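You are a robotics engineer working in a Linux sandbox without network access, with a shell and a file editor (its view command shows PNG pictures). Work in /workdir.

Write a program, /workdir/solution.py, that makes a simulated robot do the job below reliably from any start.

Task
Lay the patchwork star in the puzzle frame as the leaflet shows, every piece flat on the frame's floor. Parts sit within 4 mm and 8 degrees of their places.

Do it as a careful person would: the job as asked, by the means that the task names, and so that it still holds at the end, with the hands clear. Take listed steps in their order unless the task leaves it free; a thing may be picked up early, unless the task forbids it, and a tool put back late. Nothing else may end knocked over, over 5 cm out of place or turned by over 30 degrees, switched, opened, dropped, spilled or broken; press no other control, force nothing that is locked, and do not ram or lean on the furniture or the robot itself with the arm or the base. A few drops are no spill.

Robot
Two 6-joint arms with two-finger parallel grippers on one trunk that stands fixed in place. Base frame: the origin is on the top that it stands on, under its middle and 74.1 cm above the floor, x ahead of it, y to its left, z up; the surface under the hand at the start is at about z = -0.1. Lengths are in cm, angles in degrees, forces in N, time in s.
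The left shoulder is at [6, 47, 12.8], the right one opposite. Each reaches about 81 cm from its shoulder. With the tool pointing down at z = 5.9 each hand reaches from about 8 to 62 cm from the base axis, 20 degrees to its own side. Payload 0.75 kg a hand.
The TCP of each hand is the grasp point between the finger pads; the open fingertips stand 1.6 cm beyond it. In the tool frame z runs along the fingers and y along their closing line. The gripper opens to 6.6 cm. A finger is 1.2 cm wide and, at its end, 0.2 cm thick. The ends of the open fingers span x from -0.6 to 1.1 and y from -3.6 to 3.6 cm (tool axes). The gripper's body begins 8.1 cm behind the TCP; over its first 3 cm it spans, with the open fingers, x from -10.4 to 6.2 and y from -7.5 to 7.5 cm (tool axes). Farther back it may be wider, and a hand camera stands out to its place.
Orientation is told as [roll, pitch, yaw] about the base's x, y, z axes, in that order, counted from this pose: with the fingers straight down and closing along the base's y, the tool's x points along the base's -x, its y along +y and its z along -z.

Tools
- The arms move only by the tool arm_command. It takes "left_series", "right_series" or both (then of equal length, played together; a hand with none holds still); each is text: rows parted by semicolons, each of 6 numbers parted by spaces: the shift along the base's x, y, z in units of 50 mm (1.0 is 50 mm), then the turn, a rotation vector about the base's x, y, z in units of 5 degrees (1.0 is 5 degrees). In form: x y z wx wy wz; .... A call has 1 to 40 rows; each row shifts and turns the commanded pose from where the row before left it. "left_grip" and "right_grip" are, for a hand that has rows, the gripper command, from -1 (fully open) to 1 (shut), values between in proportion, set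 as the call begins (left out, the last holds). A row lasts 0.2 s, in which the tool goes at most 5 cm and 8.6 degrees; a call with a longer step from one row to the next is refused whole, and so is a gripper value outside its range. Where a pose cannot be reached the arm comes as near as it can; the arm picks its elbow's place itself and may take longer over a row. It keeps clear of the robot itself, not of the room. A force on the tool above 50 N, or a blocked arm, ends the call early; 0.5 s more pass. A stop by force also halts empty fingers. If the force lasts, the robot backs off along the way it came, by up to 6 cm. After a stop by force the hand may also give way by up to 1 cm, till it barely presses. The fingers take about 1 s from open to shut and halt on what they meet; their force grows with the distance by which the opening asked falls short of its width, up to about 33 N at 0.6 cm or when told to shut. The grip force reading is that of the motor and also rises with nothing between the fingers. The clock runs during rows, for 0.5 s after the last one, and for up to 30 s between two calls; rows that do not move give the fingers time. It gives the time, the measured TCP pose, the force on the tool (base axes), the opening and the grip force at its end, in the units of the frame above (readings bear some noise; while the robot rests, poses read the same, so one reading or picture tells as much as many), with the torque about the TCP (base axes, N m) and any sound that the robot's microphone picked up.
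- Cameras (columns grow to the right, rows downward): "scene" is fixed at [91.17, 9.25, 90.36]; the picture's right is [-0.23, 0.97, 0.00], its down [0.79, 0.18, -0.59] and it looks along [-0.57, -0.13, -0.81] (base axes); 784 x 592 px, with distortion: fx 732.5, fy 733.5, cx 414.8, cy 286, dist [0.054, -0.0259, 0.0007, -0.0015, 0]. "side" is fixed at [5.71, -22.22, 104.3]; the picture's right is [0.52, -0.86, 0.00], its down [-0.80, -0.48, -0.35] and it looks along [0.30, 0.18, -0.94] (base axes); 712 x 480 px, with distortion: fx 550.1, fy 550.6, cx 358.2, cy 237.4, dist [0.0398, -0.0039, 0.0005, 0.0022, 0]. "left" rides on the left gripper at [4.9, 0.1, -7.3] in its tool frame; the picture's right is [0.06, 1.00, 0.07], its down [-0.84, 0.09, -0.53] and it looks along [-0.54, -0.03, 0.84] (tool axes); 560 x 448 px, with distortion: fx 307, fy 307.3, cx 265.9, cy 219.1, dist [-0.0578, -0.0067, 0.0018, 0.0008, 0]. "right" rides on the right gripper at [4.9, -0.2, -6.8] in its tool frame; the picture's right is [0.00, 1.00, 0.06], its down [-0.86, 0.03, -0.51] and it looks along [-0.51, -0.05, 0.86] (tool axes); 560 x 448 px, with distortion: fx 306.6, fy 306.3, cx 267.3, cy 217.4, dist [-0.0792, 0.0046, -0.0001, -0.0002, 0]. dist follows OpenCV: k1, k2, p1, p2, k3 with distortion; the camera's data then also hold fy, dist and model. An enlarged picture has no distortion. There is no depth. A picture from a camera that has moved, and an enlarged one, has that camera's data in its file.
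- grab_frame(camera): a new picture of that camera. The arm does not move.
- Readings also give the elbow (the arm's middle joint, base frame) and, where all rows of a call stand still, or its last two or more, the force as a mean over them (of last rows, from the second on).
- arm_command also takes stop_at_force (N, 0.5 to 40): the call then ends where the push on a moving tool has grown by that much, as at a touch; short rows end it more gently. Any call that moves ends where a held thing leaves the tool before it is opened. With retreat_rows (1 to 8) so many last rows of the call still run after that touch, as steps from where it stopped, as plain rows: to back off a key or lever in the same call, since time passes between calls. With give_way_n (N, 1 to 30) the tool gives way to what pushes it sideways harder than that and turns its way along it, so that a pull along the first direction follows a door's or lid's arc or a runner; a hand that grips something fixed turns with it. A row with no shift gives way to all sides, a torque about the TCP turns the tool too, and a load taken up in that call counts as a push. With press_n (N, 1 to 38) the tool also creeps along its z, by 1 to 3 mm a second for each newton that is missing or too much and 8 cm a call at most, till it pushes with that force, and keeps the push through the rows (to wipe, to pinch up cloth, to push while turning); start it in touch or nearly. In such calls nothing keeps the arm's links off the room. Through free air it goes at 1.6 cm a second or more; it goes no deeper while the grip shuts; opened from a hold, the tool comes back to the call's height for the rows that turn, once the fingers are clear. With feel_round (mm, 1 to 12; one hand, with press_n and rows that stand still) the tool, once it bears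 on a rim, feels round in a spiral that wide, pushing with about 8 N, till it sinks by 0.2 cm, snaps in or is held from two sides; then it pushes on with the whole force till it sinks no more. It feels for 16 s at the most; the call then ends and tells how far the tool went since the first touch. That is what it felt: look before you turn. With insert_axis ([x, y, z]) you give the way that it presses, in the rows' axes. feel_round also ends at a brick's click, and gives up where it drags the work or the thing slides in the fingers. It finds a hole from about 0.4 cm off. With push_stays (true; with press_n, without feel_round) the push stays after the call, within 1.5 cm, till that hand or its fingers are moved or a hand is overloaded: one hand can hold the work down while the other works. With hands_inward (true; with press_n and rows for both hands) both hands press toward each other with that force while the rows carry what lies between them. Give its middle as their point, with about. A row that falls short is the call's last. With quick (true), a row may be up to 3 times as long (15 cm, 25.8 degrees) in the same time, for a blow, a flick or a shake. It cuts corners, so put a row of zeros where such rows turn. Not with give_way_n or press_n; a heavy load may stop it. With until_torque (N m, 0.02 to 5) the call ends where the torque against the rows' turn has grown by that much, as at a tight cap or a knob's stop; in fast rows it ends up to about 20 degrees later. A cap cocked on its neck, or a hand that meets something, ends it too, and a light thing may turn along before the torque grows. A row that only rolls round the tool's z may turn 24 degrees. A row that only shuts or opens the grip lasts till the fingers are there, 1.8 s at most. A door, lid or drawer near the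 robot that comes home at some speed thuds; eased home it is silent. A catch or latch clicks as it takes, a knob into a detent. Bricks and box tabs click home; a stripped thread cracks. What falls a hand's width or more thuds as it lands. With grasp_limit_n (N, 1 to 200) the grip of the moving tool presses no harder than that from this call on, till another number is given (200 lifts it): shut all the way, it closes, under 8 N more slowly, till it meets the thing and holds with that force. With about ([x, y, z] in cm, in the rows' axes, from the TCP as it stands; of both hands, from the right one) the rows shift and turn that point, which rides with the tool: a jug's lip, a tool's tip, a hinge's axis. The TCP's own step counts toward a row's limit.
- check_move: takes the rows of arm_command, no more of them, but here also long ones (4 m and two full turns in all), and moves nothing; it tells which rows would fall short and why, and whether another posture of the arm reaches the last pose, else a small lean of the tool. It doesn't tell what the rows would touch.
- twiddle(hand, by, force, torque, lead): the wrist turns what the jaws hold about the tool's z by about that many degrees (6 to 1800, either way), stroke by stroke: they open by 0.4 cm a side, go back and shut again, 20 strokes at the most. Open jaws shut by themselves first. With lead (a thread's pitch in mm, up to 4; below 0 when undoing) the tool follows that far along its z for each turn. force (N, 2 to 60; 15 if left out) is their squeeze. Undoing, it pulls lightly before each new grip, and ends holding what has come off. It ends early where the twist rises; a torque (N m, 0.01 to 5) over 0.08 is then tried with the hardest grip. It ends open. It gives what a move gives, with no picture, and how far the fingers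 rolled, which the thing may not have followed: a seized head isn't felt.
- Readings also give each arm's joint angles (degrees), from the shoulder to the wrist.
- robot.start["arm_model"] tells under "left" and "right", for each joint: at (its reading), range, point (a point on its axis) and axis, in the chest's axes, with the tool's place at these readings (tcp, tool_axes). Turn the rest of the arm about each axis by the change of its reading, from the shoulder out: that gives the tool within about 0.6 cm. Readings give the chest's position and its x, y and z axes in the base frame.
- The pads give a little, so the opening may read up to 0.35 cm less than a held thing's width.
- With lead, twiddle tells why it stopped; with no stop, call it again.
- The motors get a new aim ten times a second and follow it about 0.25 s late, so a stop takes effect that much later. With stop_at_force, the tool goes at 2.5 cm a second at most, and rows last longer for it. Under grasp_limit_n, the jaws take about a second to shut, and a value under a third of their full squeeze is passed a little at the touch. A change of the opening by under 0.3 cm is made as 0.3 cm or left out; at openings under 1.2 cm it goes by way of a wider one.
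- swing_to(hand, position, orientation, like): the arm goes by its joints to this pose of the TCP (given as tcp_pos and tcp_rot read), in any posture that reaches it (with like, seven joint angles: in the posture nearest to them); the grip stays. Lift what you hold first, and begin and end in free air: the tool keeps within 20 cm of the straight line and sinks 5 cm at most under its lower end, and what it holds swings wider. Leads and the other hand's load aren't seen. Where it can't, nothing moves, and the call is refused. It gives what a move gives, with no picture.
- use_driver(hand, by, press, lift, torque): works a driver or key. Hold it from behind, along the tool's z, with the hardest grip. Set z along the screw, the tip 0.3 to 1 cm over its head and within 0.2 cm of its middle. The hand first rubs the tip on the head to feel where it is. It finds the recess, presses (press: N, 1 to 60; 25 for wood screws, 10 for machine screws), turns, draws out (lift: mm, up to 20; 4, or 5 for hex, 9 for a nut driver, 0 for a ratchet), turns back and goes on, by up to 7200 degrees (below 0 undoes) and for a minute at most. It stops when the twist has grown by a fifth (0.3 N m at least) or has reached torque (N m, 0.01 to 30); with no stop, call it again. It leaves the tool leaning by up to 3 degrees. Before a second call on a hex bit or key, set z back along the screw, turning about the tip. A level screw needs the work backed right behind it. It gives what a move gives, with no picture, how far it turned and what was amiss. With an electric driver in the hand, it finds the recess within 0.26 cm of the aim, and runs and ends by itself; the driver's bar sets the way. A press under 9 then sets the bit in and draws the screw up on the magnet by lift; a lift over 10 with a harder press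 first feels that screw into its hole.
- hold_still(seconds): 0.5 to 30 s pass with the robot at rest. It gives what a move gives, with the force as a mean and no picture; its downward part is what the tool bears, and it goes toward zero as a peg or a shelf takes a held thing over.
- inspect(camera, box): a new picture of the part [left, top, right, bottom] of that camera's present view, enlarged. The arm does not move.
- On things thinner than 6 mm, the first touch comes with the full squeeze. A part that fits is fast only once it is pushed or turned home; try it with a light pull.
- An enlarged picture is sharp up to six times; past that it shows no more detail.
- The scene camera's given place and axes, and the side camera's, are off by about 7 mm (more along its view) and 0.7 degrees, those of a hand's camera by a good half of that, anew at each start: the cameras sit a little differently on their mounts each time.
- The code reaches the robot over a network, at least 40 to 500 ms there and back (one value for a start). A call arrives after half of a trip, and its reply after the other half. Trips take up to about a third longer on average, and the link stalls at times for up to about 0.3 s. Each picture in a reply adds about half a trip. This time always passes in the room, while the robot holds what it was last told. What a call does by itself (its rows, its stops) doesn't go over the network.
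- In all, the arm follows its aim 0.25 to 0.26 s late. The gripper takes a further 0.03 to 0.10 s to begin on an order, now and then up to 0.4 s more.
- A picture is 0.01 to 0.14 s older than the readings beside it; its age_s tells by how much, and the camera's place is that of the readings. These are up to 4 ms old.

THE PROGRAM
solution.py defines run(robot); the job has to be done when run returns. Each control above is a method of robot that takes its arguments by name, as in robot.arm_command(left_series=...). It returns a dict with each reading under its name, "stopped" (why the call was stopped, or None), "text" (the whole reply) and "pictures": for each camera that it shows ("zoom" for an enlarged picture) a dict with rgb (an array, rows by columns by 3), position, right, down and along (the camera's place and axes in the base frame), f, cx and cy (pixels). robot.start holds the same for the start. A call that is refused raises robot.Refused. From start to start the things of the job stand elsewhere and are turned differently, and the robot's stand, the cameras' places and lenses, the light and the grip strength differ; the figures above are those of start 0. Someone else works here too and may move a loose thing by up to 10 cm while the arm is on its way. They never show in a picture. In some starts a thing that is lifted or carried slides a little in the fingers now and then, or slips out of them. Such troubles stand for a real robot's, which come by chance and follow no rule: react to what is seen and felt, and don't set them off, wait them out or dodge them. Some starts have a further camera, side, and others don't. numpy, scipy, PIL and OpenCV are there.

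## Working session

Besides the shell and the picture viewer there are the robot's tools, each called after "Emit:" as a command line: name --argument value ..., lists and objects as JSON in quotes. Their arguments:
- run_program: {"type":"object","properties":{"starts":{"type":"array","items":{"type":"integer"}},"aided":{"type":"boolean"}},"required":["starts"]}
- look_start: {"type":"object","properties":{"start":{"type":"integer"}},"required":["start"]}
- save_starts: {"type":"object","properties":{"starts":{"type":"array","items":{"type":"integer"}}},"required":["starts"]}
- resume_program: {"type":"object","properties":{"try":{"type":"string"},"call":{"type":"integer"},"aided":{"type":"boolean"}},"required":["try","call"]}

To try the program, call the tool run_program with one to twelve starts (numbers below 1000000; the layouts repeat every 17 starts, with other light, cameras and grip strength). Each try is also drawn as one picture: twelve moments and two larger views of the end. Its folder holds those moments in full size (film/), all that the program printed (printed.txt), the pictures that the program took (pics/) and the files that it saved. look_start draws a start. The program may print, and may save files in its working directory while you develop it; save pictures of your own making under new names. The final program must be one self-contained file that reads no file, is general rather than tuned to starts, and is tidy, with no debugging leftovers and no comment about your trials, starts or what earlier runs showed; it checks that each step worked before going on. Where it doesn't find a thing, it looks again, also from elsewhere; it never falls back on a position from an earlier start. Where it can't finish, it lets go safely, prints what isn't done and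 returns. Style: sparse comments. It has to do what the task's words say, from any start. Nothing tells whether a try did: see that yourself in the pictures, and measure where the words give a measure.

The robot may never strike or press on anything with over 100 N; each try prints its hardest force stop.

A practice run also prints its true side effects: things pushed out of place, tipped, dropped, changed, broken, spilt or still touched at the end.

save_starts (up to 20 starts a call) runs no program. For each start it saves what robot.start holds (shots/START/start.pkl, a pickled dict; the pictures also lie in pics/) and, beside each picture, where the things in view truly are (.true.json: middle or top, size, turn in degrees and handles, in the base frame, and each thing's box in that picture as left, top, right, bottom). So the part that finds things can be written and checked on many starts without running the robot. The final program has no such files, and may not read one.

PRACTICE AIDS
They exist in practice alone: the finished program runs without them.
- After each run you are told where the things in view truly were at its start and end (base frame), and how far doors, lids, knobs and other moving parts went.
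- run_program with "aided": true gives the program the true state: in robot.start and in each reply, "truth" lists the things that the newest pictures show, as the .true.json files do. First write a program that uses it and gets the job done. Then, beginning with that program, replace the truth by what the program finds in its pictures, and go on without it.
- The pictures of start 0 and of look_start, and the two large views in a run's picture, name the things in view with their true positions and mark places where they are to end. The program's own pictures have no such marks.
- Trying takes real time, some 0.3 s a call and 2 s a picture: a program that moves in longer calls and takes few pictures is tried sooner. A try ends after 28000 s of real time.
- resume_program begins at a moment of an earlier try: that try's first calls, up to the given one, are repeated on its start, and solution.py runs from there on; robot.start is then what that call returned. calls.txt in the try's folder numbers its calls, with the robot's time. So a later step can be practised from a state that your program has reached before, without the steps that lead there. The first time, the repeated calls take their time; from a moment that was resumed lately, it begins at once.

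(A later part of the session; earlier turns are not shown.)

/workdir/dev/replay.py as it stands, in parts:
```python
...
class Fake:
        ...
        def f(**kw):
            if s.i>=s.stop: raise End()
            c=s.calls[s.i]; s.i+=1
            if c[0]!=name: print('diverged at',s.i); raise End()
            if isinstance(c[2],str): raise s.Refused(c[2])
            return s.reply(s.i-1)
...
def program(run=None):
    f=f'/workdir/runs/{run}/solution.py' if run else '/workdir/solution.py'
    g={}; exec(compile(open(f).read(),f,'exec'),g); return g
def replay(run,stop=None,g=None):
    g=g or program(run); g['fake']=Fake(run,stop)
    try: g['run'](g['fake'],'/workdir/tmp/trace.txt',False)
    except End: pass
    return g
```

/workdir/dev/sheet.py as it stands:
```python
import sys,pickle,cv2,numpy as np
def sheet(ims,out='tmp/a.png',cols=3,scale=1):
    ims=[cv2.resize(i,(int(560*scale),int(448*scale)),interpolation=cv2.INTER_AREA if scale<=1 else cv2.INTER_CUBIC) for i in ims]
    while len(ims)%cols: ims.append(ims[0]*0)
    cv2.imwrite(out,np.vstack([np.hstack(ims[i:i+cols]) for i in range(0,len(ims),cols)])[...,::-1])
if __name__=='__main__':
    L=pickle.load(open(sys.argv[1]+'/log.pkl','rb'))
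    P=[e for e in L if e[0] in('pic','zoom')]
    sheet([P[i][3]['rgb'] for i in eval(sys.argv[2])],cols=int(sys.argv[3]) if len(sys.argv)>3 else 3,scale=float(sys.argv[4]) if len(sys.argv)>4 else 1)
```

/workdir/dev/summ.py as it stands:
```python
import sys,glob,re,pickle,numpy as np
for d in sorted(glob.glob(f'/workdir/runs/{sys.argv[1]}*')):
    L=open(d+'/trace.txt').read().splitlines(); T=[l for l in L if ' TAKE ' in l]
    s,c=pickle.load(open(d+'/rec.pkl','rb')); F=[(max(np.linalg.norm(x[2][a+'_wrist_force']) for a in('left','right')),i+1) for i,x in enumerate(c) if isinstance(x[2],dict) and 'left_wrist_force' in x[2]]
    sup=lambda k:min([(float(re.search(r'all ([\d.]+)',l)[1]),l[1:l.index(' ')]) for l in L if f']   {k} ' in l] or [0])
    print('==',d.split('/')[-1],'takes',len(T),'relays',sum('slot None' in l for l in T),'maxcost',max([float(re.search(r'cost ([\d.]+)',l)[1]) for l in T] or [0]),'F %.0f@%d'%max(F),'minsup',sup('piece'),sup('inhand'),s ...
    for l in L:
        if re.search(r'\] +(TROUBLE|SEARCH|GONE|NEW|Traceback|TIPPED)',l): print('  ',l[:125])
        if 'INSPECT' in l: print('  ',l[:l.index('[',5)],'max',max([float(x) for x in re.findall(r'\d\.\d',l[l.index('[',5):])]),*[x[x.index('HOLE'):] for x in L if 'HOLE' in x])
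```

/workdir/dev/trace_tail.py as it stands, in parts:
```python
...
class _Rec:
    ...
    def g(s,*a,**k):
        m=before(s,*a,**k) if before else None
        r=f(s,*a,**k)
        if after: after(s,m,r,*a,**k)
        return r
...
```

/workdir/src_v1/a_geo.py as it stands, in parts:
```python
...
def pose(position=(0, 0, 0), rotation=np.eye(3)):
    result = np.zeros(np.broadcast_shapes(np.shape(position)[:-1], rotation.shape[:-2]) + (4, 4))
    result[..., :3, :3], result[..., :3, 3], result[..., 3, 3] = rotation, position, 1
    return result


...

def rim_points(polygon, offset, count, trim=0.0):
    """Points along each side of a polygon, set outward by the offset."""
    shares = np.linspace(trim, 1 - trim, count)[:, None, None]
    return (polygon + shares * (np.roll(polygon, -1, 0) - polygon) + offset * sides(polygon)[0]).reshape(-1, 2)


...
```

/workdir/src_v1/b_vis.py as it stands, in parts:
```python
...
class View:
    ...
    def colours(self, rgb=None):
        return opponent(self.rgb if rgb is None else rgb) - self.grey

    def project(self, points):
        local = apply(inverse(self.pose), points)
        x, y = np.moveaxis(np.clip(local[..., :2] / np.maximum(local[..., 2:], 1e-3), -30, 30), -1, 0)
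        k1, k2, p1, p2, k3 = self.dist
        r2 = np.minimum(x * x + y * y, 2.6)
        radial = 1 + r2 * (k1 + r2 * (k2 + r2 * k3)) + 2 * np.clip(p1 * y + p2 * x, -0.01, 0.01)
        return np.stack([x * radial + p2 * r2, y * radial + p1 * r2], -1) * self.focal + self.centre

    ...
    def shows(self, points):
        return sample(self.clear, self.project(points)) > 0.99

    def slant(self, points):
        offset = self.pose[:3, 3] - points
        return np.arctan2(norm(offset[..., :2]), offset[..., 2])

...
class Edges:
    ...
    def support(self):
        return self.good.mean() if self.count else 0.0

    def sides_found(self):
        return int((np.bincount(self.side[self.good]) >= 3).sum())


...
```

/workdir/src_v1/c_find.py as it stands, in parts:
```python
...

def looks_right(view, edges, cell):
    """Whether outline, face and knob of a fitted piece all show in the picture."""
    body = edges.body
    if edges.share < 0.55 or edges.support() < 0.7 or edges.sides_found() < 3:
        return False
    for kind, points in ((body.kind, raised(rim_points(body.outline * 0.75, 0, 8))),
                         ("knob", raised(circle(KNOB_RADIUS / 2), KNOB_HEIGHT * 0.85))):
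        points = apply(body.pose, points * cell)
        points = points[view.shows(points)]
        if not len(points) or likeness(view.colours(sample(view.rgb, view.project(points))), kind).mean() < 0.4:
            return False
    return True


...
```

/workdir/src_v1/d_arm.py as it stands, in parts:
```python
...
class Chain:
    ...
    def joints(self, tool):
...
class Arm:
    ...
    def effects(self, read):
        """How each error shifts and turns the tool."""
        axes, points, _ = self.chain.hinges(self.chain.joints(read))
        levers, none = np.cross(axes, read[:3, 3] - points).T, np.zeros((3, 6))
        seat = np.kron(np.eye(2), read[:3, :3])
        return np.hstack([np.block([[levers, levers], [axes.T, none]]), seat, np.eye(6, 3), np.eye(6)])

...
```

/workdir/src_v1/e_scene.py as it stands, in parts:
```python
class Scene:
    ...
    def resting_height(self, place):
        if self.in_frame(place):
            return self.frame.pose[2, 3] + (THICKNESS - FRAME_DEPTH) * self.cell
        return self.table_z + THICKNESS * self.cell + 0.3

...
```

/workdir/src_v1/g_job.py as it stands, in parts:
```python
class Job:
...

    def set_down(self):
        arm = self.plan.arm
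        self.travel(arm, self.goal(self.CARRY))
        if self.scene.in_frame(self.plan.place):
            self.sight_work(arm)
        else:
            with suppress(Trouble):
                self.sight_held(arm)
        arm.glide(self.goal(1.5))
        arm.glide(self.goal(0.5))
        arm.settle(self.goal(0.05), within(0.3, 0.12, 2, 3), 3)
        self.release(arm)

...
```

```bash
cd /workdir && sed -i "s/if '\] cell' in l/if 's] cell' in l/" dev/summ.py && python dev/summ.py 016
```

```text
== 016_start0 takes 23 relays 0 maxcost 1.76 F 9@185 minsup (0.94, '538') (0.87, '215') (0.85, '174') first red pieces 17 [818 1695s] real 1598 cpu 37 pics 161
   [371 772s] TROUBLE the right arm was stopped: stopped in row 8 (right hand): the held thing left the tool; the commanded pose
   [377 787s] SEARCH white [ 13.06 -23.62   1.11]
   [379 792s]   NEW white (12.76 -23.71 1.18 y-34 t0.0)
   [816 1686s] INSPECT True  max 2.8 HOLE 1.1
== 016_start12 takes 27 relays 5 maxcost 3.54 F 10@543 minsup (0.86, '163') (0.83, '787') (0.97, '301') first red pieces 18 [956 2139s] real 1946 cpu 44 pics 186
   [118 305s]   GONE red (35.35 1.64 1.31 y-107 t0.0)
   [954 2130s] INSPECT True  max 2.5 HOLE 1.2
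== 016_start13 takes 20 relays 1 maxcost 2.52 F 9@571 minsup (0.9, '362') (0.83, '222') (0.91, '74') first red pieces 19 [759 1676s] real 1584 cpu 41 pics 153
   [97 252s]   GONE red (28.63 9.46 1.79 y-84 t0.0)
   [320 711s]   GONE white (56.18 20.12 0.52 y-86 t0.0)
   [751 1645s]   NEW red (41.61 -4.27 1.65 y-175 t0.0)
   [751 1645s]   GONE red (41.50 -4.32 1.66 y-174 t0.0)
   [753 1651s]   GONE blue (44.30 -1.11 1.66 y5 t0.0)
   [753 1651s]   GONE blue (40.34 7.42 1.96 y93 t9.3)
   [753 1651s]   NEW blue (40.18 7.57 1.80 y99 t8.2)
   [753 1651s]   NEW blue (44.06 -1.11 1.65 y5 t0.0)
   [756 1663s]   NEW red (32.19 -2.23 1.66 y96 t0.0)
   [756 1663s]   GONE red (32.23 -2.22 1.66 y96 t0.0)
   [756 1663s] INSPECT True  max 2.5 HOLE 1.0
== 016_start14 takes 22 relays 1 maxcost 3.19 F 17@360 minsup (0.9, '633') (0.84, '186') (0.86, '372') first red pieces 17 [841 1644s] real 1601 cpu 41 pics 161
   [61 175s]   GONE red (34.76 31.79 0.90 y-88 t0.0)
   [94 231s]   NEW red (34.69 32.05 0.89 y-88 t0.1)
   [133 296s]   GONE blue (42.39 28.62 0.97 y121 t0.0)
   [372 727s]   NEW white (45.70 2.45 2.12 y-24 t0.0)
   [372 727s]   GONE white (46.70 3.37 2.29 y-38 t1.0)
   [475 937s]   NEW blue (42.03 28.72 1.24 y122 t0.1)
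   [475 937s]   GONE blue (45.29 21.49 1.06 y96 t0.1)
   [642 1267s] SEARCH blue [45.29 21.49  1.06]
   [646 1283s]   NEW blue (45.10 21.55 0.95 y96 t0.0)
   [793 1540s]   GONE red (34.95 8.63 2.04 y7 t0.0)
   [793 1540s] SEARCH red [34.95  8.63  2.04]
   [795 1543s]   NEW red (34.92 8.64 2.06 y7 t0.0)
   [839 1634s] INSPECT True  max 2.5 HOLE 1.4
== 016_start15 takes 24 relays 4 maxcost 2.64 F 9@515 minsup (0.93, '110') (0.82, '508') (0.94, '569') first red pieces 17 [886 1672s] real 1599 cpu 41 pics 170
   [875 1635s]   GONE blue (42.51 -13.01 2.12 y8 t0.0)
   [878 1645s]   NEW blue (42.57 -12.98 2.14 y9 t0.0)
   [883 1662s] INSPECT True  max 2.7 HOLE 1.4
== 016_start4 takes 22 relays 0 maxcost 1.71 F 8@649 minsup (0.98, '215') (0.87, '331') (0.95, '675') first red pieces 17 [800 1572s] real 1499 cpu 38 pics 154
   [356 691s] TROUBLE the piece is not where it was
   [363 710s]   GONE red (47.66 -33.69 0.90 y-76 t0.0)
   [363 710s]   NEW red (38.21 -31.08 0.85 y-78 t0.0)
   [795 1552s]   GONE blue (42.82 -2.33 1.97 y5 t0.0)
   [798 1562s]   NEW blue (42.87 -2.27 1.97 y5 t0.0)
   [798 1562s] INSPECT True  max 2.8 HOLE 1.4
```

```bash
cd /workdir && awk '{split($1,a,"["); if (a[2]>=335 && a[2]<=400) print}' runs/016_start14/trace.txt | cut -c1-150; cd dev && rm -f ../tmp/a.png && python show.py 016_start14 61 133 372 475 793
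```

```text
[335 667s] TAKE white right (16.26 -31.04 0.45 y175 t0.1) -> (46.38 2.96 2.09 y-39 t0.0) slot 7 cost 3.19 yaw -110 lean -20 vs truth [ 0.2  -0.11 -0.0
[339 674s]   piece sup 1.00 n62 sides 3 all 1.00 n62 [-0.   0.2 -0.5  0.   0.   0. ]
[340 676s]     settle True 1 [ 0.9  0.8 -1.   0.1 -0.3  0.1] [0.3, 0.1, 0.8]
[341 679s]     settle True 1 [ 1.   0.9  0.2  0.  -0.5 -0.4] [0.0, 1.1, 1.1]
[343 682s]   piece sup 1.00 n66 sides 3 all 1.00 n66 [-0.4  0.1  0.   0.1 -0.   0.2]
[343 682s]   held 1.17 knob [-1.1 -0.  -0.8] axis [19.9  0.4]
[347 694s]   inhand sup 0.98 n65 sides 3 all 0.98 n65 [ 0.1  0.  -0.  -0.  -0.   0. ] knob [-1.1 -0.  -0.8] axis [19.9  0.4]
[347 694s]   frame r  True sup 1.00 n146 sides 4 all 1.00 n200 [ 0.8 -1.   1.2  0.1  0.  -0.3] cell 4.584 (38.78 2.25 1.87 y6 t0.0)
[347 694s]     settle True 0 [-0.4  0.9 -1.2  0.1 -0.5 -0.2] [4.4, 7.5, 0.0]
[349 696s]   inhand sup 0.97 n65 sides 3 all 0.97 n65 [ 0.  -0.  -0.  -0.  -0.   0.1] knob [-1.  -0.  -0.9] axis [20.   0.4]
[349 696s]   frame r  True sup 0.99 n130 sides 4 all 0.99 n188 [ 0.1 -0.4 -0.   0.   0.  -0. ] cell 4.584 (38.78 2.26 1.87 y6 t0.0)
[355 703s]     settle True 6 [ 0.7 -0.   1.2  0.2 -0.1 -0.1] [-1.6, -1.8, 0.9]
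[359 708s]     settle False 3 [-1.3 -0.1 -2.5 -0.3  0.1  0.1] [-3.4, -5.7, 10.3]
[366 716s]     settle True 7 [ 0.1 -0.6  0.1 -0.5  0.9  0.1] [-3.1, -0.2, 4.9]
[366 716s]     settle True 0 [ 0.1 -0.6 -0.6 -0.5  0.9  0.1] [-3.1, -0.2, 4.9]
[372 727s]   frame r  True sup 1.00 n147 sides 6 all 0.86 n417 [-2.7 -2.1 -0.5  0.   0.3 -0.7] cell 4.586 (38.94 2.39 1.91 y7 t0.0)
[372 727s]   NEW white (45.70 2.45 2.12 y-24 t0.0)
[372 727s]   GONE white (46.70 3.37 2.29 y-38 t1.0)
[372 727s] LAID white moved [-8.6 -7.  -1.3 -0.6  0.8 14.7] off [11.75  0.    0.   13.9 ] from aim 13.0 clear -7.5 open 11 known 16 vs truth [-0.09  0
[377 752s]   frame l  True sup 0.99 n212 sides 6 all 1.00 n501 [-1.4 -0.8 -0.  -0.1 -0.2 -0.2] cell 4.586 (38.94 2.42 1.93 y7 t0.0)
[377 752s] TAKE white left (45.69 2.51 2.14 y-24 t0.0) -> (46.53 3.32 2.14 y-38 t0.0) slot 7 cost 1.21 yaw -160 lean -20 vs truth [-0.1   0.32  0.2 ] 
[380 757s]   piece sup 1.00 n70 sides 3 all 1.00 n70 [ 0.1 -0.5  0.  -0.  -0.   0. ]
[381 759s]     settle True 1 [ 0.5  0.1 -2.8 -0.5 -0.2  0. ] [-1.3, 1.5, 1.1]
[386 768s]     settle True 5 [-0.2 -0.   0.4  0.1  0.8 -0.5] [-3.5, 5.0, -0.3]
[388 770s]   piece sup 1.00 n77 sides 3 all 1.00 n77 [ 0.   0.   0.1 -0.1  0.1 -0.1]
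[388 770s]   held 1.14 knob [ 0.1 -0.2 -0.3] axis [20.  -0.3]
[392 776s]   inhand sup 1.00 n76 sides 3 all 1.00 n76 [ 0.  -0.  -0.   0.  -0.  -0.1] knob [ 0.2 -0.2 -0.4] axis [20.  -0.3]
[392 776s]   frame l  True sup 1.00 n151 sides 3 all 1.00 n218 [-0.1  0.  -0.2 -0.1 -0.1  0. ] cell 4.586 (38.93 2.44 1.94 y7 t0.0)
[393 778s]     settle True 1 [-0.3  0.9 -1.6  0.3  0.1  0.1] [0.2, -0.2, 0.7]
[395 780s]   inhand sup 1.00 n76 sides 3 all 1.00 n76 [ 0.   0.  -0.   0.  -0.  -0.1] knob [ 0.2 -0.2 -0.4] axis [20.1 -0.3]
[395 780s]   frame l  True sup 0.99 n151 sides 3 all 0.99 n239 [ 0.1  0.3  0.  -0.1 -0.1 -0. ] cell 4.586 (38.93 2.44 1.94 y7 t0.0)
[398 784s]     settle True 3 [ 0.4  0.7 -1.1  0.4 -0.  -0.1] [2.1, -3.6, -0.2]
[400 787s]     settle True 1 [ 0.9 -0.7  0.8 -0.8 -0.3  0.1] [-1.8, 0.6, 0.8]
```

View /workdir/tmp/a.png

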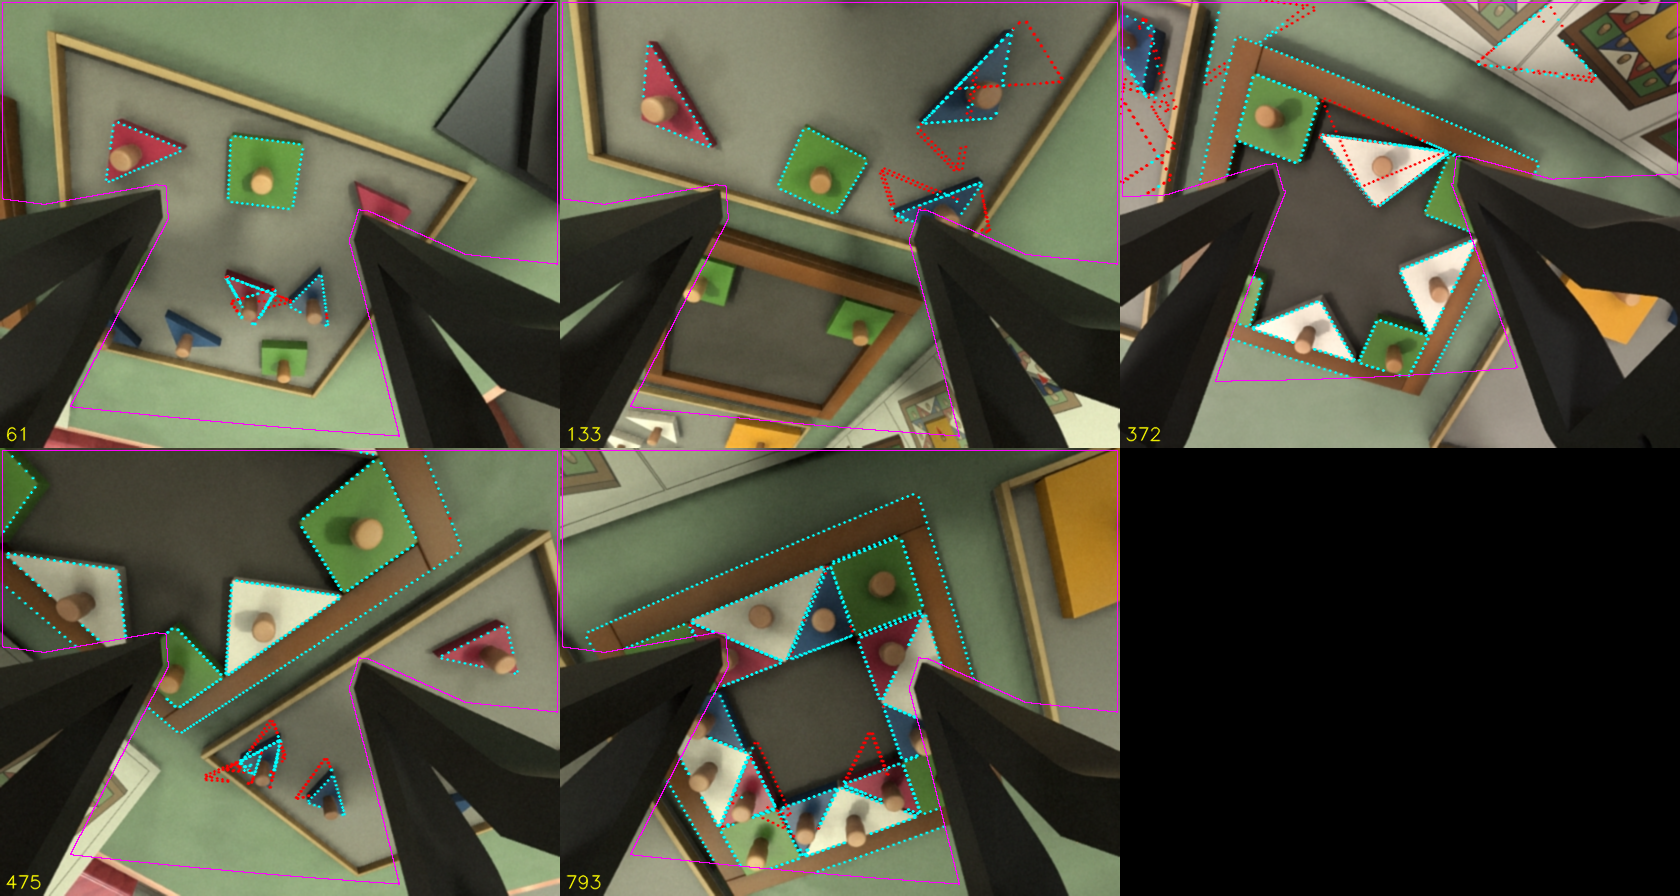

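```bash
cd /workdir/dev && python - <<'E'
import pickle
s,c=pickle.load(open('../runs/016_start14/rec.pkl','rb'))
for i in range(354,371):
    r=c[i][2]; print(i+1,c[i][0],len(c[i][1].get('right_series','').split(';')),r['right_tcp_pos'],r['right_tcp_rot'],r['right_opening'],r['right_wrist_force'],r['right_joint angles'],r['stopped'])
E
cat > colstat.py <<'E'
import sys,glob
from replay import *
out={}
for d in sorted(glob.glob(f'/workdir/runs/{sys.argv[1]}*')):
    run=d.split('/')[-1]; g=program(run); old=g['looks_right']; R=[]
    def lr(view,e,cell):
        ok=old(view,e,cell); b=e.body
        if e.share>=0.55 and e.support()>=0.7 and e.sides_found()>=3:
            row=[g['fake'].i,b.kind,ok,e.support(),e.share,b.pose,view.slant(b.pose[:3,3]),view.grey]
            for pts in (g['raised'](g['rim_points'](b.outline*0.75,0,8)),g['raised'](g['circle'](0.069),0.42*0.85),g['raised'](g['rim_points'](b.outline,0.12,8,0.1),-0.1)):
                p=g['apply'](b.pose,pts*cell); p=p[view.shows(p)]
                row.append(view.colours(g['sample'](view.rgb,view.project(p))) if len(p) else np.zeros((0,3)))
            R.append(row)
        return ok
    g['looks_right']=lr; replay(run,None,g); out[run]=R
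pickle.dump(out,open(f'/workdir/tmp/col{sys.argv[1]}.pkl','wb'))
E
python colstat.py 016 >/dev/null
```

```text
355 arm_command 2 [45.75, 1.74, 4.88] [-3.0, 16.5, -152.0] 1.17 [-1.6, -1.8, 0.9] [52.0, 52.3, 0.0, 42.4, -4.2, 69.0, -155.5] None
356 arm_command 2 [45.76, 1.76, 4.77] [-3.0, 16.5, -151.9] 1.17 [-1.3, -1.1, 2.9] [52.0, 52.4, 0.0, 42.5, -4.1, 68.8, -155.6] None
357 arm_command 5 [45.93, 1.73, 4.48] [-3.1, 17.2, -152.0] 1.17 [-0.1, -0.6, 6.7] [52.0, 52.1, 0.0, 43.7, -4.4, 67.3, -155.4] None
358 arm_command 2 [45.96, 1.73, 4.32] [-3.3, 16.9, -152.4] 1.2 [-5.0, -6.7, 7.4] [51.9, 52.4, 0.0, 43.3, -4.2, 67.5, -155.3] None
359 arm_command 2 [45.96, 1.73, 4.28] [-3.3, 16.9, -152.5] 1.2 [-3.4, -5.7, 10.3] [51.9, 52.5, 0.0, 43.3, -4.2, 67.5, -155.1] None
360 arm_command 4 [46.04, 1.79, 4.0] [-2.7, 17.4, -152.4] 1.2 [-6.9, -8.6, 12.8] [52.1, 52.6, 0.0, 43.5, -5.0, 66.9, -154.7] None
361 arm_command 3 [46.23, 1.97, 3.98] [-2.7, 17.8, -152.1] 1.22 [-7.9, -7.7, 11.2] [52.1, 53.0, 0.0, 42.9, -5.1, 66.7, -154.9] None
362 arm_command 2 [46.26, 1.98, 3.97] [-2.8, 18.0, -152.1] 1.22 [-3.9, -5.9, 10.9] [52.1, 52.9, 0.0, 43.3, -5.2, 66.2, -155.0] None
363 arm_command 2 [46.28, 1.97, 3.97] [-2.8, 18.1, -152.1] 1.22 [-2.9, -0.1, 11.8] [52.1, 52.8, 0.0, 43.5, -5.2, 66.0, -155.0] None
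364 arm_command 2 [46.29, 1.97, 3.95] [-3.1, 18.1, -152.3] 1.22 [-3.4, -0.8, 8.2] [52.0, 52.7, 0.0, 43.7, -4.9, 65.8, -155.0] None
365 arm_command 2 [46.31, 1.96, 3.95] [-3.1, 18.1, -152.3] 1.22 [-1.5, 0.5, 6.8] [51.9, 52.7, 0.0, 43.7, -4.9, 65.8, -155.0] None
366 arm_command 2 [46.38, 1.82, 3.87] [-3.1, 17.7, -152.5] 1.17 [-3.1, -0.2, 4.9] [51.8, 53.0, 0.0, 43.2, -4.7, 66.4, -155.1] None
367 arm_command 7 [46.67, 1.3, 3.56] [-2.6, 17.1, -152.7] 2.47 [-0.9, 0.0, 6.2] [51.3, 53.2, 0.0, 43.4, -5.0, 66.8, -155.1] None
368 arm_command 9 [45.73, 0.39, 4.25] [-1.6, 15.3, -152.5] 2.5 [1.9, 3.9, -1.2] [51.5, 50.8, 0.0, 46.2, -5.1, 68.4, -154.9] None
369 arm_command 7 [45.83, 0.34, 4.36] [-1.6, 15.4, -152.6] 6.6 [4.4, 6.0, -0.6] [51.4, 50.7, 0.0, 46.2, -5.1, 68.4, -154.9] None
370 arm_command 5 [45.81, 0.32, 7.07] [-1.6, 15.2, -152.4] 6.6 [0.4, -0.1, -0.7] [51.4, 50.0, 0.0, 42.2, -4.8, 73.2, -155.7] None
371 arm_command 5 [45.08, 1.45, 12.31] [-3.6, 16.9, -152.4] 6.6 [-4.3, -5.3, -1.5] [52.3, 49.3, 0.0, 33.9, -3.8, 79.8, -155.8] None
```

```bash
cd /workdir/dev && cat > wind.py <<'E'
import sys,glob,inspect
from replay import *
out={}
for d in sorted(glob.glob(f'/workdir/runs/{sys.argv[1]}*')):
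    run=d.split('/')[-1]; g=program(run); R=[]; A=g['Arm']; old=A.follow
    def fo(s,ch):
        old(s,ch); st=[]; f=sys._getframe(1)
        while f: st.append((f.f_code.co_name,f.f_lineno)); f=f.f_back
        st=[x for x in st if x[0] in('trace','inch','glide','take','lay','lower','set_down','let_go','cross')]
        j=s.chain.joints(s.read); job=g['_G']['job']
        h=(s.pose@job.held.pose)[2,3]-job.scene.resting_height(s.pose@job.held.pose) if job.held else np.nan
        R.append(dict(i=g['fake'].i,side=s.side,st=st,lead=g['wrap'](s.chain.joints(s.aim)-j),play=s.play.copy(),J=s.effects(s.read)[:,:6]*s.chain.signs,F=g['_G']['rec'].last[s.side+'_wrist_force'],h=h,op=s.opening,j=j,ch=np.sum(ch,0)))
    A.follow=fo; replay(run,None,g); out[run]=R
pickle.dump(out,open(f'/workdir/tmp/wind{sys.argv[1]}.pkl','wb'))
E
python wind.py 016 > /dev/null; python - <<'E'
import pickle,numpy as np
np.set_printoptions(precision=2,suppress=True,linewidth=200)
W=pickle.load(open('../tmp/wind016.pkl','rb')); B=np.radians([0.15,0.55,0.25,0.08,0.08,0.1])
for run,R in W.items():
    free=[];low=[];fz=[];fl=[];last=[]
    for k,r in enumerate(R):
        l=r['lead']-B*r['play']; n=[x[0] for x in r['st']]
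        if n[0]=='trace': ref=l; continue
        w=r['J']@(l-ref)
        if r['h']>1.1: free.append(w[:3]); fz.append(r['F'][2])
        elif r['h']<1.1:
            low.append(w[:3]); fl.append(r['F'][2])
            if R[k+1]['st'][0][0]=='trace': last.append((round(w[2],2),r['F'][2],r['i']))
    P=[0,2,50,98,100]
    print(run,'free wz',np.percentile(np.array(free)[:,2],P),'Fz',np.percentile(fz,P),'| low wz',np.percentile(np.array(low)[:,2],P),'Fz',np.percentile(fl,P)); print('   ',np.array(sorted(last)[:4]).tolist())
C=pickle.load(open('../tmp/col016.pkl','rb'))
def hs(c): m=np.median(c,0); return np.degrees(np.arctan2(m[2],m[1]))%360,np.hypot(m[1],m[2]),m[0]
for run,R in C.items():
    print(run,len(R),sum(not r[2] for r in R),{tuple(r[7].round(2).tolist()[1:]) for r in R}.__len__(),np.unique([r[7][1:] for r in R],axis=0).ravel())
    k=np.array([hs(r[9]) for r in R if len(r[9]) and r[3]>0.95]); print('  knob',np.percentile(k,[1,50,99],axis=0).T.ravel())
    for kind in('red','blue','green','yellow','white'):
        k=np.array([hs(r[8]) for r in R if r[1]==kind and r[3]>0.95]); k[:,0]=(k[:,0]+60)%360-60; print('  ',kind,np.percentile(k,[1,50,99],axis=0).T.ravel())
E
```

```text
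016_start0 free wz [-0.59 -0.57 -0.17  0.66  0.69] Fz [-2.1  -2.02  0.2   1.32  1.4 ] | low wz [-1.18 -0.86  0.07  0.7   0.93] Fz [-3.   -2.01  0.    3.64  6.1 ]
    [[-0.72, -0.9, 411.0], [-0.65, 4.5, 192.0], [-0.23, 0.1, 272.0], [-0.14, -0.3, 234.0]]
016_start12 free wz [-0.78 -0.72 -0.04  0.6   0.84] Fz [-1.8  -1.8   0.15  1.48  2.  ] | low wz [-0.73 -0.66  0.    0.69  0.91] Fz [-3.3  -2.13  0.    6.18  8.8 ]
    [[-0.56, -0.7, 838.0], [-0.49, 1.0, 183.0], [-0.42, 8.8, 211.0], [-0.3, 7.4, 577.0]]
016_start13 free wz [-0.59 -0.53 -0.03  0.61  0.7 ] Fz [-2.6  -1.96  0.4   1.94  2.1 ] | low wz [-0.51 -0.4   0.06  0.48  0.64] Fz [-2.5  -1.94  0.1   3.8   6.3 ]
    [[-0.35, 6.3, 740.0], [-0.17, -0.5, 234.0], [-0.1, 0.8, 339.0], [-0.07, 1.0, 92.0]]
016_start14 free wz [-0.74 -0.66  0.03  0.52  0.63] Fz [-1.9 -1.7  0.3  1.2  1.6] | low wz [-2.29 -2.22  0.11  0.64  0.75] Fz [-3.   -2.21  0.   10.38 12.8 ]
    [[-2.24, 4.9, 366.0], [-0.45, -1.3, 234.0], [-0.34, -0.1, 826.0], [-0.26, 0.7, 125.0]]
016_start15 free wz [-0.81 -0.74 -0.06  0.49  0.56] Fz [-1.7  -1.18  0.2   1.2   1.6 ] | low wz [-1.01 -0.83  0.01  0.71  0.73] Fz [-2.9  -1.85  0.1   4.    4.4 ]
    [[-0.8, -0.3, 717.0], [-0.64, 1.7, 130.0], [-0.3, 3.0, 284.0], [-0.29, -1.0, 759.0]]
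016_start4 free wz [-0.65 -0.45 -0.08  0.47  0.54] Fz [-1.6 -1.5  0.3  1.7  1.7] | low wz [-0.51 -0.46  0.15  0.62  0.77] Fz [-2.5  -1.9  -0.1   1.92  3.7 ]
    [[-0.46, 0.9, 345.0], [-0.24, 0.8, 425.0], [-0.11, -0.7, 463.0], [-0.06, 0.1, 629.0]]
016_start0 311 6 2 [0.02 0.08 0.03 0.02]
  knob [63.34 67.53 72.08  0.23  0.33  0.41  4.62  5.02  5.26]
   red [28.6  37.75 39.76  0.45  0.69  0.83  4.16  4.48  4.83]
   blue [247.2  250.71 253.01   0.38   0.54   0.6    4.26   4.47   4.76]
   green [135.27 139.84 149.39   0.21   0.33   0.37   4.32   4.67   4.89]
   yellow [74.98 76.27 76.85  0.55  0.64  0.69  4.92  4.97  5.06]
   white [ 84.97 103.75 205.8    0.     0.01   0.03   5.18   5.46   5.56]
016_start12 340 9 2 [0.02 0.11 0.03 0.11]
  knob [61.61 69.18 77.26  0.18  0.27  0.37  4.82  5.16  5.38]
   red [30.93 37.12 39.19  0.35  0.6   0.67  4.36  4.63  4.88]
   blue [248.77 250.84 252.91   0.29   0.44   0.53   4.37   4.73   5.03]
   green [130.61 134.01 141.33   0.22   0.34   0.4    4.43   4.84   5.04]
   yellow [77.54 77.93 80.7   0.58  0.65  0.69  5.03  5.1   5.18]
   white [101.21 241.64 257.91   0.01   0.04   0.1    5.22   5.49   5.56]
016_start13 312 9 2 [-0.02  0.12  0.02  0.09]
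  knob [64.17 71.04 74.77  0.24  0.36  0.46  4.5   4.89  5.3 ]
   red [37.46 42.35 50.37  0.41  0.74  1.01  4.05  4.31  4.79]
   blue [249.5  253.11 254.66   0.4    0.54   0.63   4.18   4.42   4.79]
   green [135.44 139.32 147.75   0.2    0.34   0.4    4.24   4.59   4.98]
   yellow [75.59 77.75 80.02  0.56  0.76  0.89  4.64  4.81  4.99]
   white [ 87.53 135.25 224.39   0.01   0.02   0.03   5.1    5.28   5.52]
016_start14 337 20 2 [0.   0.16 0.04 0.11]
  knob [48.57 56.47 64.52  0.21  0.29  0.44  4.44  5.    5.27]
   red [ 8.46  9.76 14.57  0.31  0.64  0.74  4.15  4.55  4.95]
   blue [240.58 242.92 247.39   0.33   0.52   0.59   4.02   4.31   4.79]
   green [125.99 128.49 135.18   0.21   0.41   0.49   4.14   4.57   5.01]
   yellow [74.38 75.57 76.26  0.72  0.83  0.91  4.74  4.89  4.95]
   white [-57.58   2.1  293.9    0.01   0.01   0.04   4.99   5.39   5.52]
016_start15 314 15 2 [0.01 0.1  0.04 0.13]
  knob [69.81 72.78 75.81  0.22  0.31  0.53  4.65  5.01  5.23]
   red [39.75 43.63 46.71  0.36  0.65  0.84  4.2   4.5   4.76]
   blue [251.3  253.41 255.61   0.28   0.48   0.6    4.33   4.54   4.92]
   green [135.2  138.91 143.14   0.22   0.37   0.45   4.25   4.62   4.91]
   yellow [79.77 80.85 81.1   0.82  0.89  0.96  4.79  4.83  4.95]
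   white [105.41 177.55 220.1    0.01   0.01   0.04   5.24   5.38   5.51]
016_start4 307 9 2 [0.05 0.07 0.05 0.08]
  knob [70.29 72.59 76.77  0.27  0.38  0.52  4.64  4.92  5.19]
   red [37.47 40.66 43.26  0.46  0.73  0.9   4.17  4.39  4.67]
   blue [249.05 250.42 253.63   0.39   0.58   0.64   4.2    4.46   4.65]
   green [142.2  145.37 149.89   0.24   0.36   0.45   4.44   4.62   4.8 ]
   yellow [81.67 82.89 83.66  0.61  0.92  0.98  4.71  4.83  4.99]
   white [104.26 168.25 225.3    0.01   0.02   0.03   5.16   5.3    5.43]
```

```bash
cd /workdir/dev && python - <<'E'
import pickle,numpy as np
from replay import *
g=program()
C=pickle.load(open('../tmp/col016.pkl','rb'))
def hs(c):
    if not len(c): return '-'
    m=np.median(c,0); return '%3.0f %.2f %.2f'%(np.degrees(np.arctan2(m[2],m[1]))%360,np.hypot(m[1],m[2]),m[0])
for run,R in C.items():
    for r in R:
        fp=r[2] and r[0]<60 and (r[3]<0.87)
        if (not r[2] and r[3]>0.88 and len(r[9])) or fp:
            print(run[9:],r[0],r[1],r[2],'sup %.2f sh %.2f'%(r[3],r[4]),g['_pp'](r[5]),'sl %.0f'%np.degrees(r[6]),'face',hs(r[8]),'%.2f'%g['likeness'](r[8],r[1]).mean(),'knob',hs(r[9]),'out %.2f'%g['likeness'](r[10],r[1]).mean())
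E
rm -f ../tmp/a.png; python show.py 016_start13 751 753 756
```

```text
0 46 blue True sup 0.86 sh 0.88 (31.45 21.36 0.95 y139 t0.0) sl 44 face 252 0.47 4.53 0.69 knob  69 0.33 4.98 out 0.00
0 46 red True sup 0.73 sh 0.88 (25.64 -6.00 2.06 y-7 t0.0) sl 38 face  57 0.36 4.43 0.45 knob  61 0.29 4.49 out 0.11
0 46 blue True sup 0.82 sh 0.92 (49.25 -34.21 1.05 y-116 t0.0) sl 38 face 249 0.49 4.45 0.72 knob  67 0.26 5.07 out 0.00
12 47 blue True sup 0.80 sh 0.83 (38.01 24.09 0.18 y167 t0.0) sl 42 face 249 0.47 4.60 0.75 knob  68 0.25 5.09 out 0.00
12 47 green True sup 0.81 sh 1.00 (28.76 21.57 0.52 y10 t0.1) sl 28 face 131 0.39 4.81 0.95 knob  71 0.21 5.31 out 0.00
12 47 blue True sup 0.83 sh 1.00 (50.93 -40.30 0.40 y-82 t0.1) sl 21 face 252 0.42 4.73 0.90 knob  75 0.18 5.34 out 0.00
12 47 white True sup 0.86 sh 0.92 (61.69 -28.09 0.15 y6 t0.3) sl 48 face 198 0.01 5.46 0.92 knob  52 0.28 4.46 out 0.75
12 47 red True sup 0.78 sh 0.92 (35.45 1.60 1.41 y-107 t0.0) sl 28 face  54 0.34 5.04 0.62 knob  54 0.36 5.03 out 0.17
13 46 blue True sup 0.85 sh 0.83 (45.38 23.32 0.65 y-53 t0.0) sl 40 face 252 0.58 4.59 0.75 knob  73 0.40 5.09 out 0.00
13 46 blue True sup 0.84 sh 1.00 (11.47 20.90 0.33 y-34 t0.1) sl 19 face 256 0.35 4.97 0.91 knob  72 0.32 5.26 out 0.00
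13 46 white True sup 0.73 sh 0.94 (56.18 20.12 0.52 y-86 t0.0) sl 24 face 111 0.02 5.14 0.94 knob  71 0.16 4.76 out 0.73
13 46 blue True sup 0.78 sh 0.75 (12.13 19.47 1.26 y-30 t0.1) sl 50 face 247 0.32 4.46 0.84 knob  68 0.27 4.69 out 0.17
13 46 red True sup 0.76 sh 0.88 (28.70 9.31 1.72 y-84 t0.0) sl 40 face  54 0.31 4.64 0.63 knob  61 0.24 4.62 out 0.16
14 61 red False sup 1.00 sh 0.81 (34.96 31.79 1.06 y-88 t0.1) sl 45 face  10 0.37 4.65 0.98 knob  48 0.25 4.91 out 0.06
14 61 red False sup 1.00 sh 0.81 (35.05 31.82 0.97 y-88 t0.1) sl 45 face  10 0.37 4.65 0.98 knob  48 0.25 4.91 out 0.06
14 133 blue False sup 1.00 sh 0.90 (42.28 28.56 0.94 y121 t0.1) sl 25 face 246 0.40 4.31 0.88 knob  51 0.28 4.69 out 0.00
14 133 blue False sup 1.00 sh 0.90 (42.28 28.56 0.94 y121 t0.1) sl 25 face 246 0.40 4.32 0.88 knob  51 0.28 4.69 out 0.00
14 793 red False sup 0.97 sh 0.89 (34.98 8.67 2.04 y6 t0.0) sl 36 face   9 0.31 4.94 0.91 knob  49 0.20 5.16 out 0.00
14 793 red False sup 0.97 sh 0.89 (34.98 8.67 2.04 y6 t0.0) sl 36 face   9 0.31 4.94 0.91 knob  49 0.19 5.16 out 0.00
15 47 red True sup 0.71 sh 0.88 (27.81 -21.44 2.22 y4 t0.0) sl 52 face  50 0.32 4.64 0.81 knob  71 0.40 4.55 out 0.37
15 47 blue True sup 0.84 sh 0.79 (28.19 13.79 1.06 y111 t0.0) sl 45 face 254 0.43 4.54 0.67 knob  72 0.29 5.01 out 0.00
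4 46 green True sup 0.80 sh 0.78 (32.58 23.53 0.80 y59 t0.0) sl 41 face 145 0.36 4.86 0.90 knob  75 0.46 5.06 out 0.03
4 46 blue True sup 0.79 sh 0.96 (33.37 39.01 0.69 y11 t0.0) sl 25 face 250 0.57 4.48 0.75 knob  72 0.41 4.89 out 0.00
4 46 green True sup 0.84 sh 1.00 (10.62 13.60 0.60 y20 t0.1) sl 39 face 145 0.34 4.77 0.91 knob  81 0.31 5.14 out 0.00
4 46 green True sup 0.74 sh 0.72 (32.55 22.01 1.45 y63 t15.7) sl 52 face 145 0.35 4.62 0.92 knob  79 0.52 4.42 out 0.19
The star is laid.
```

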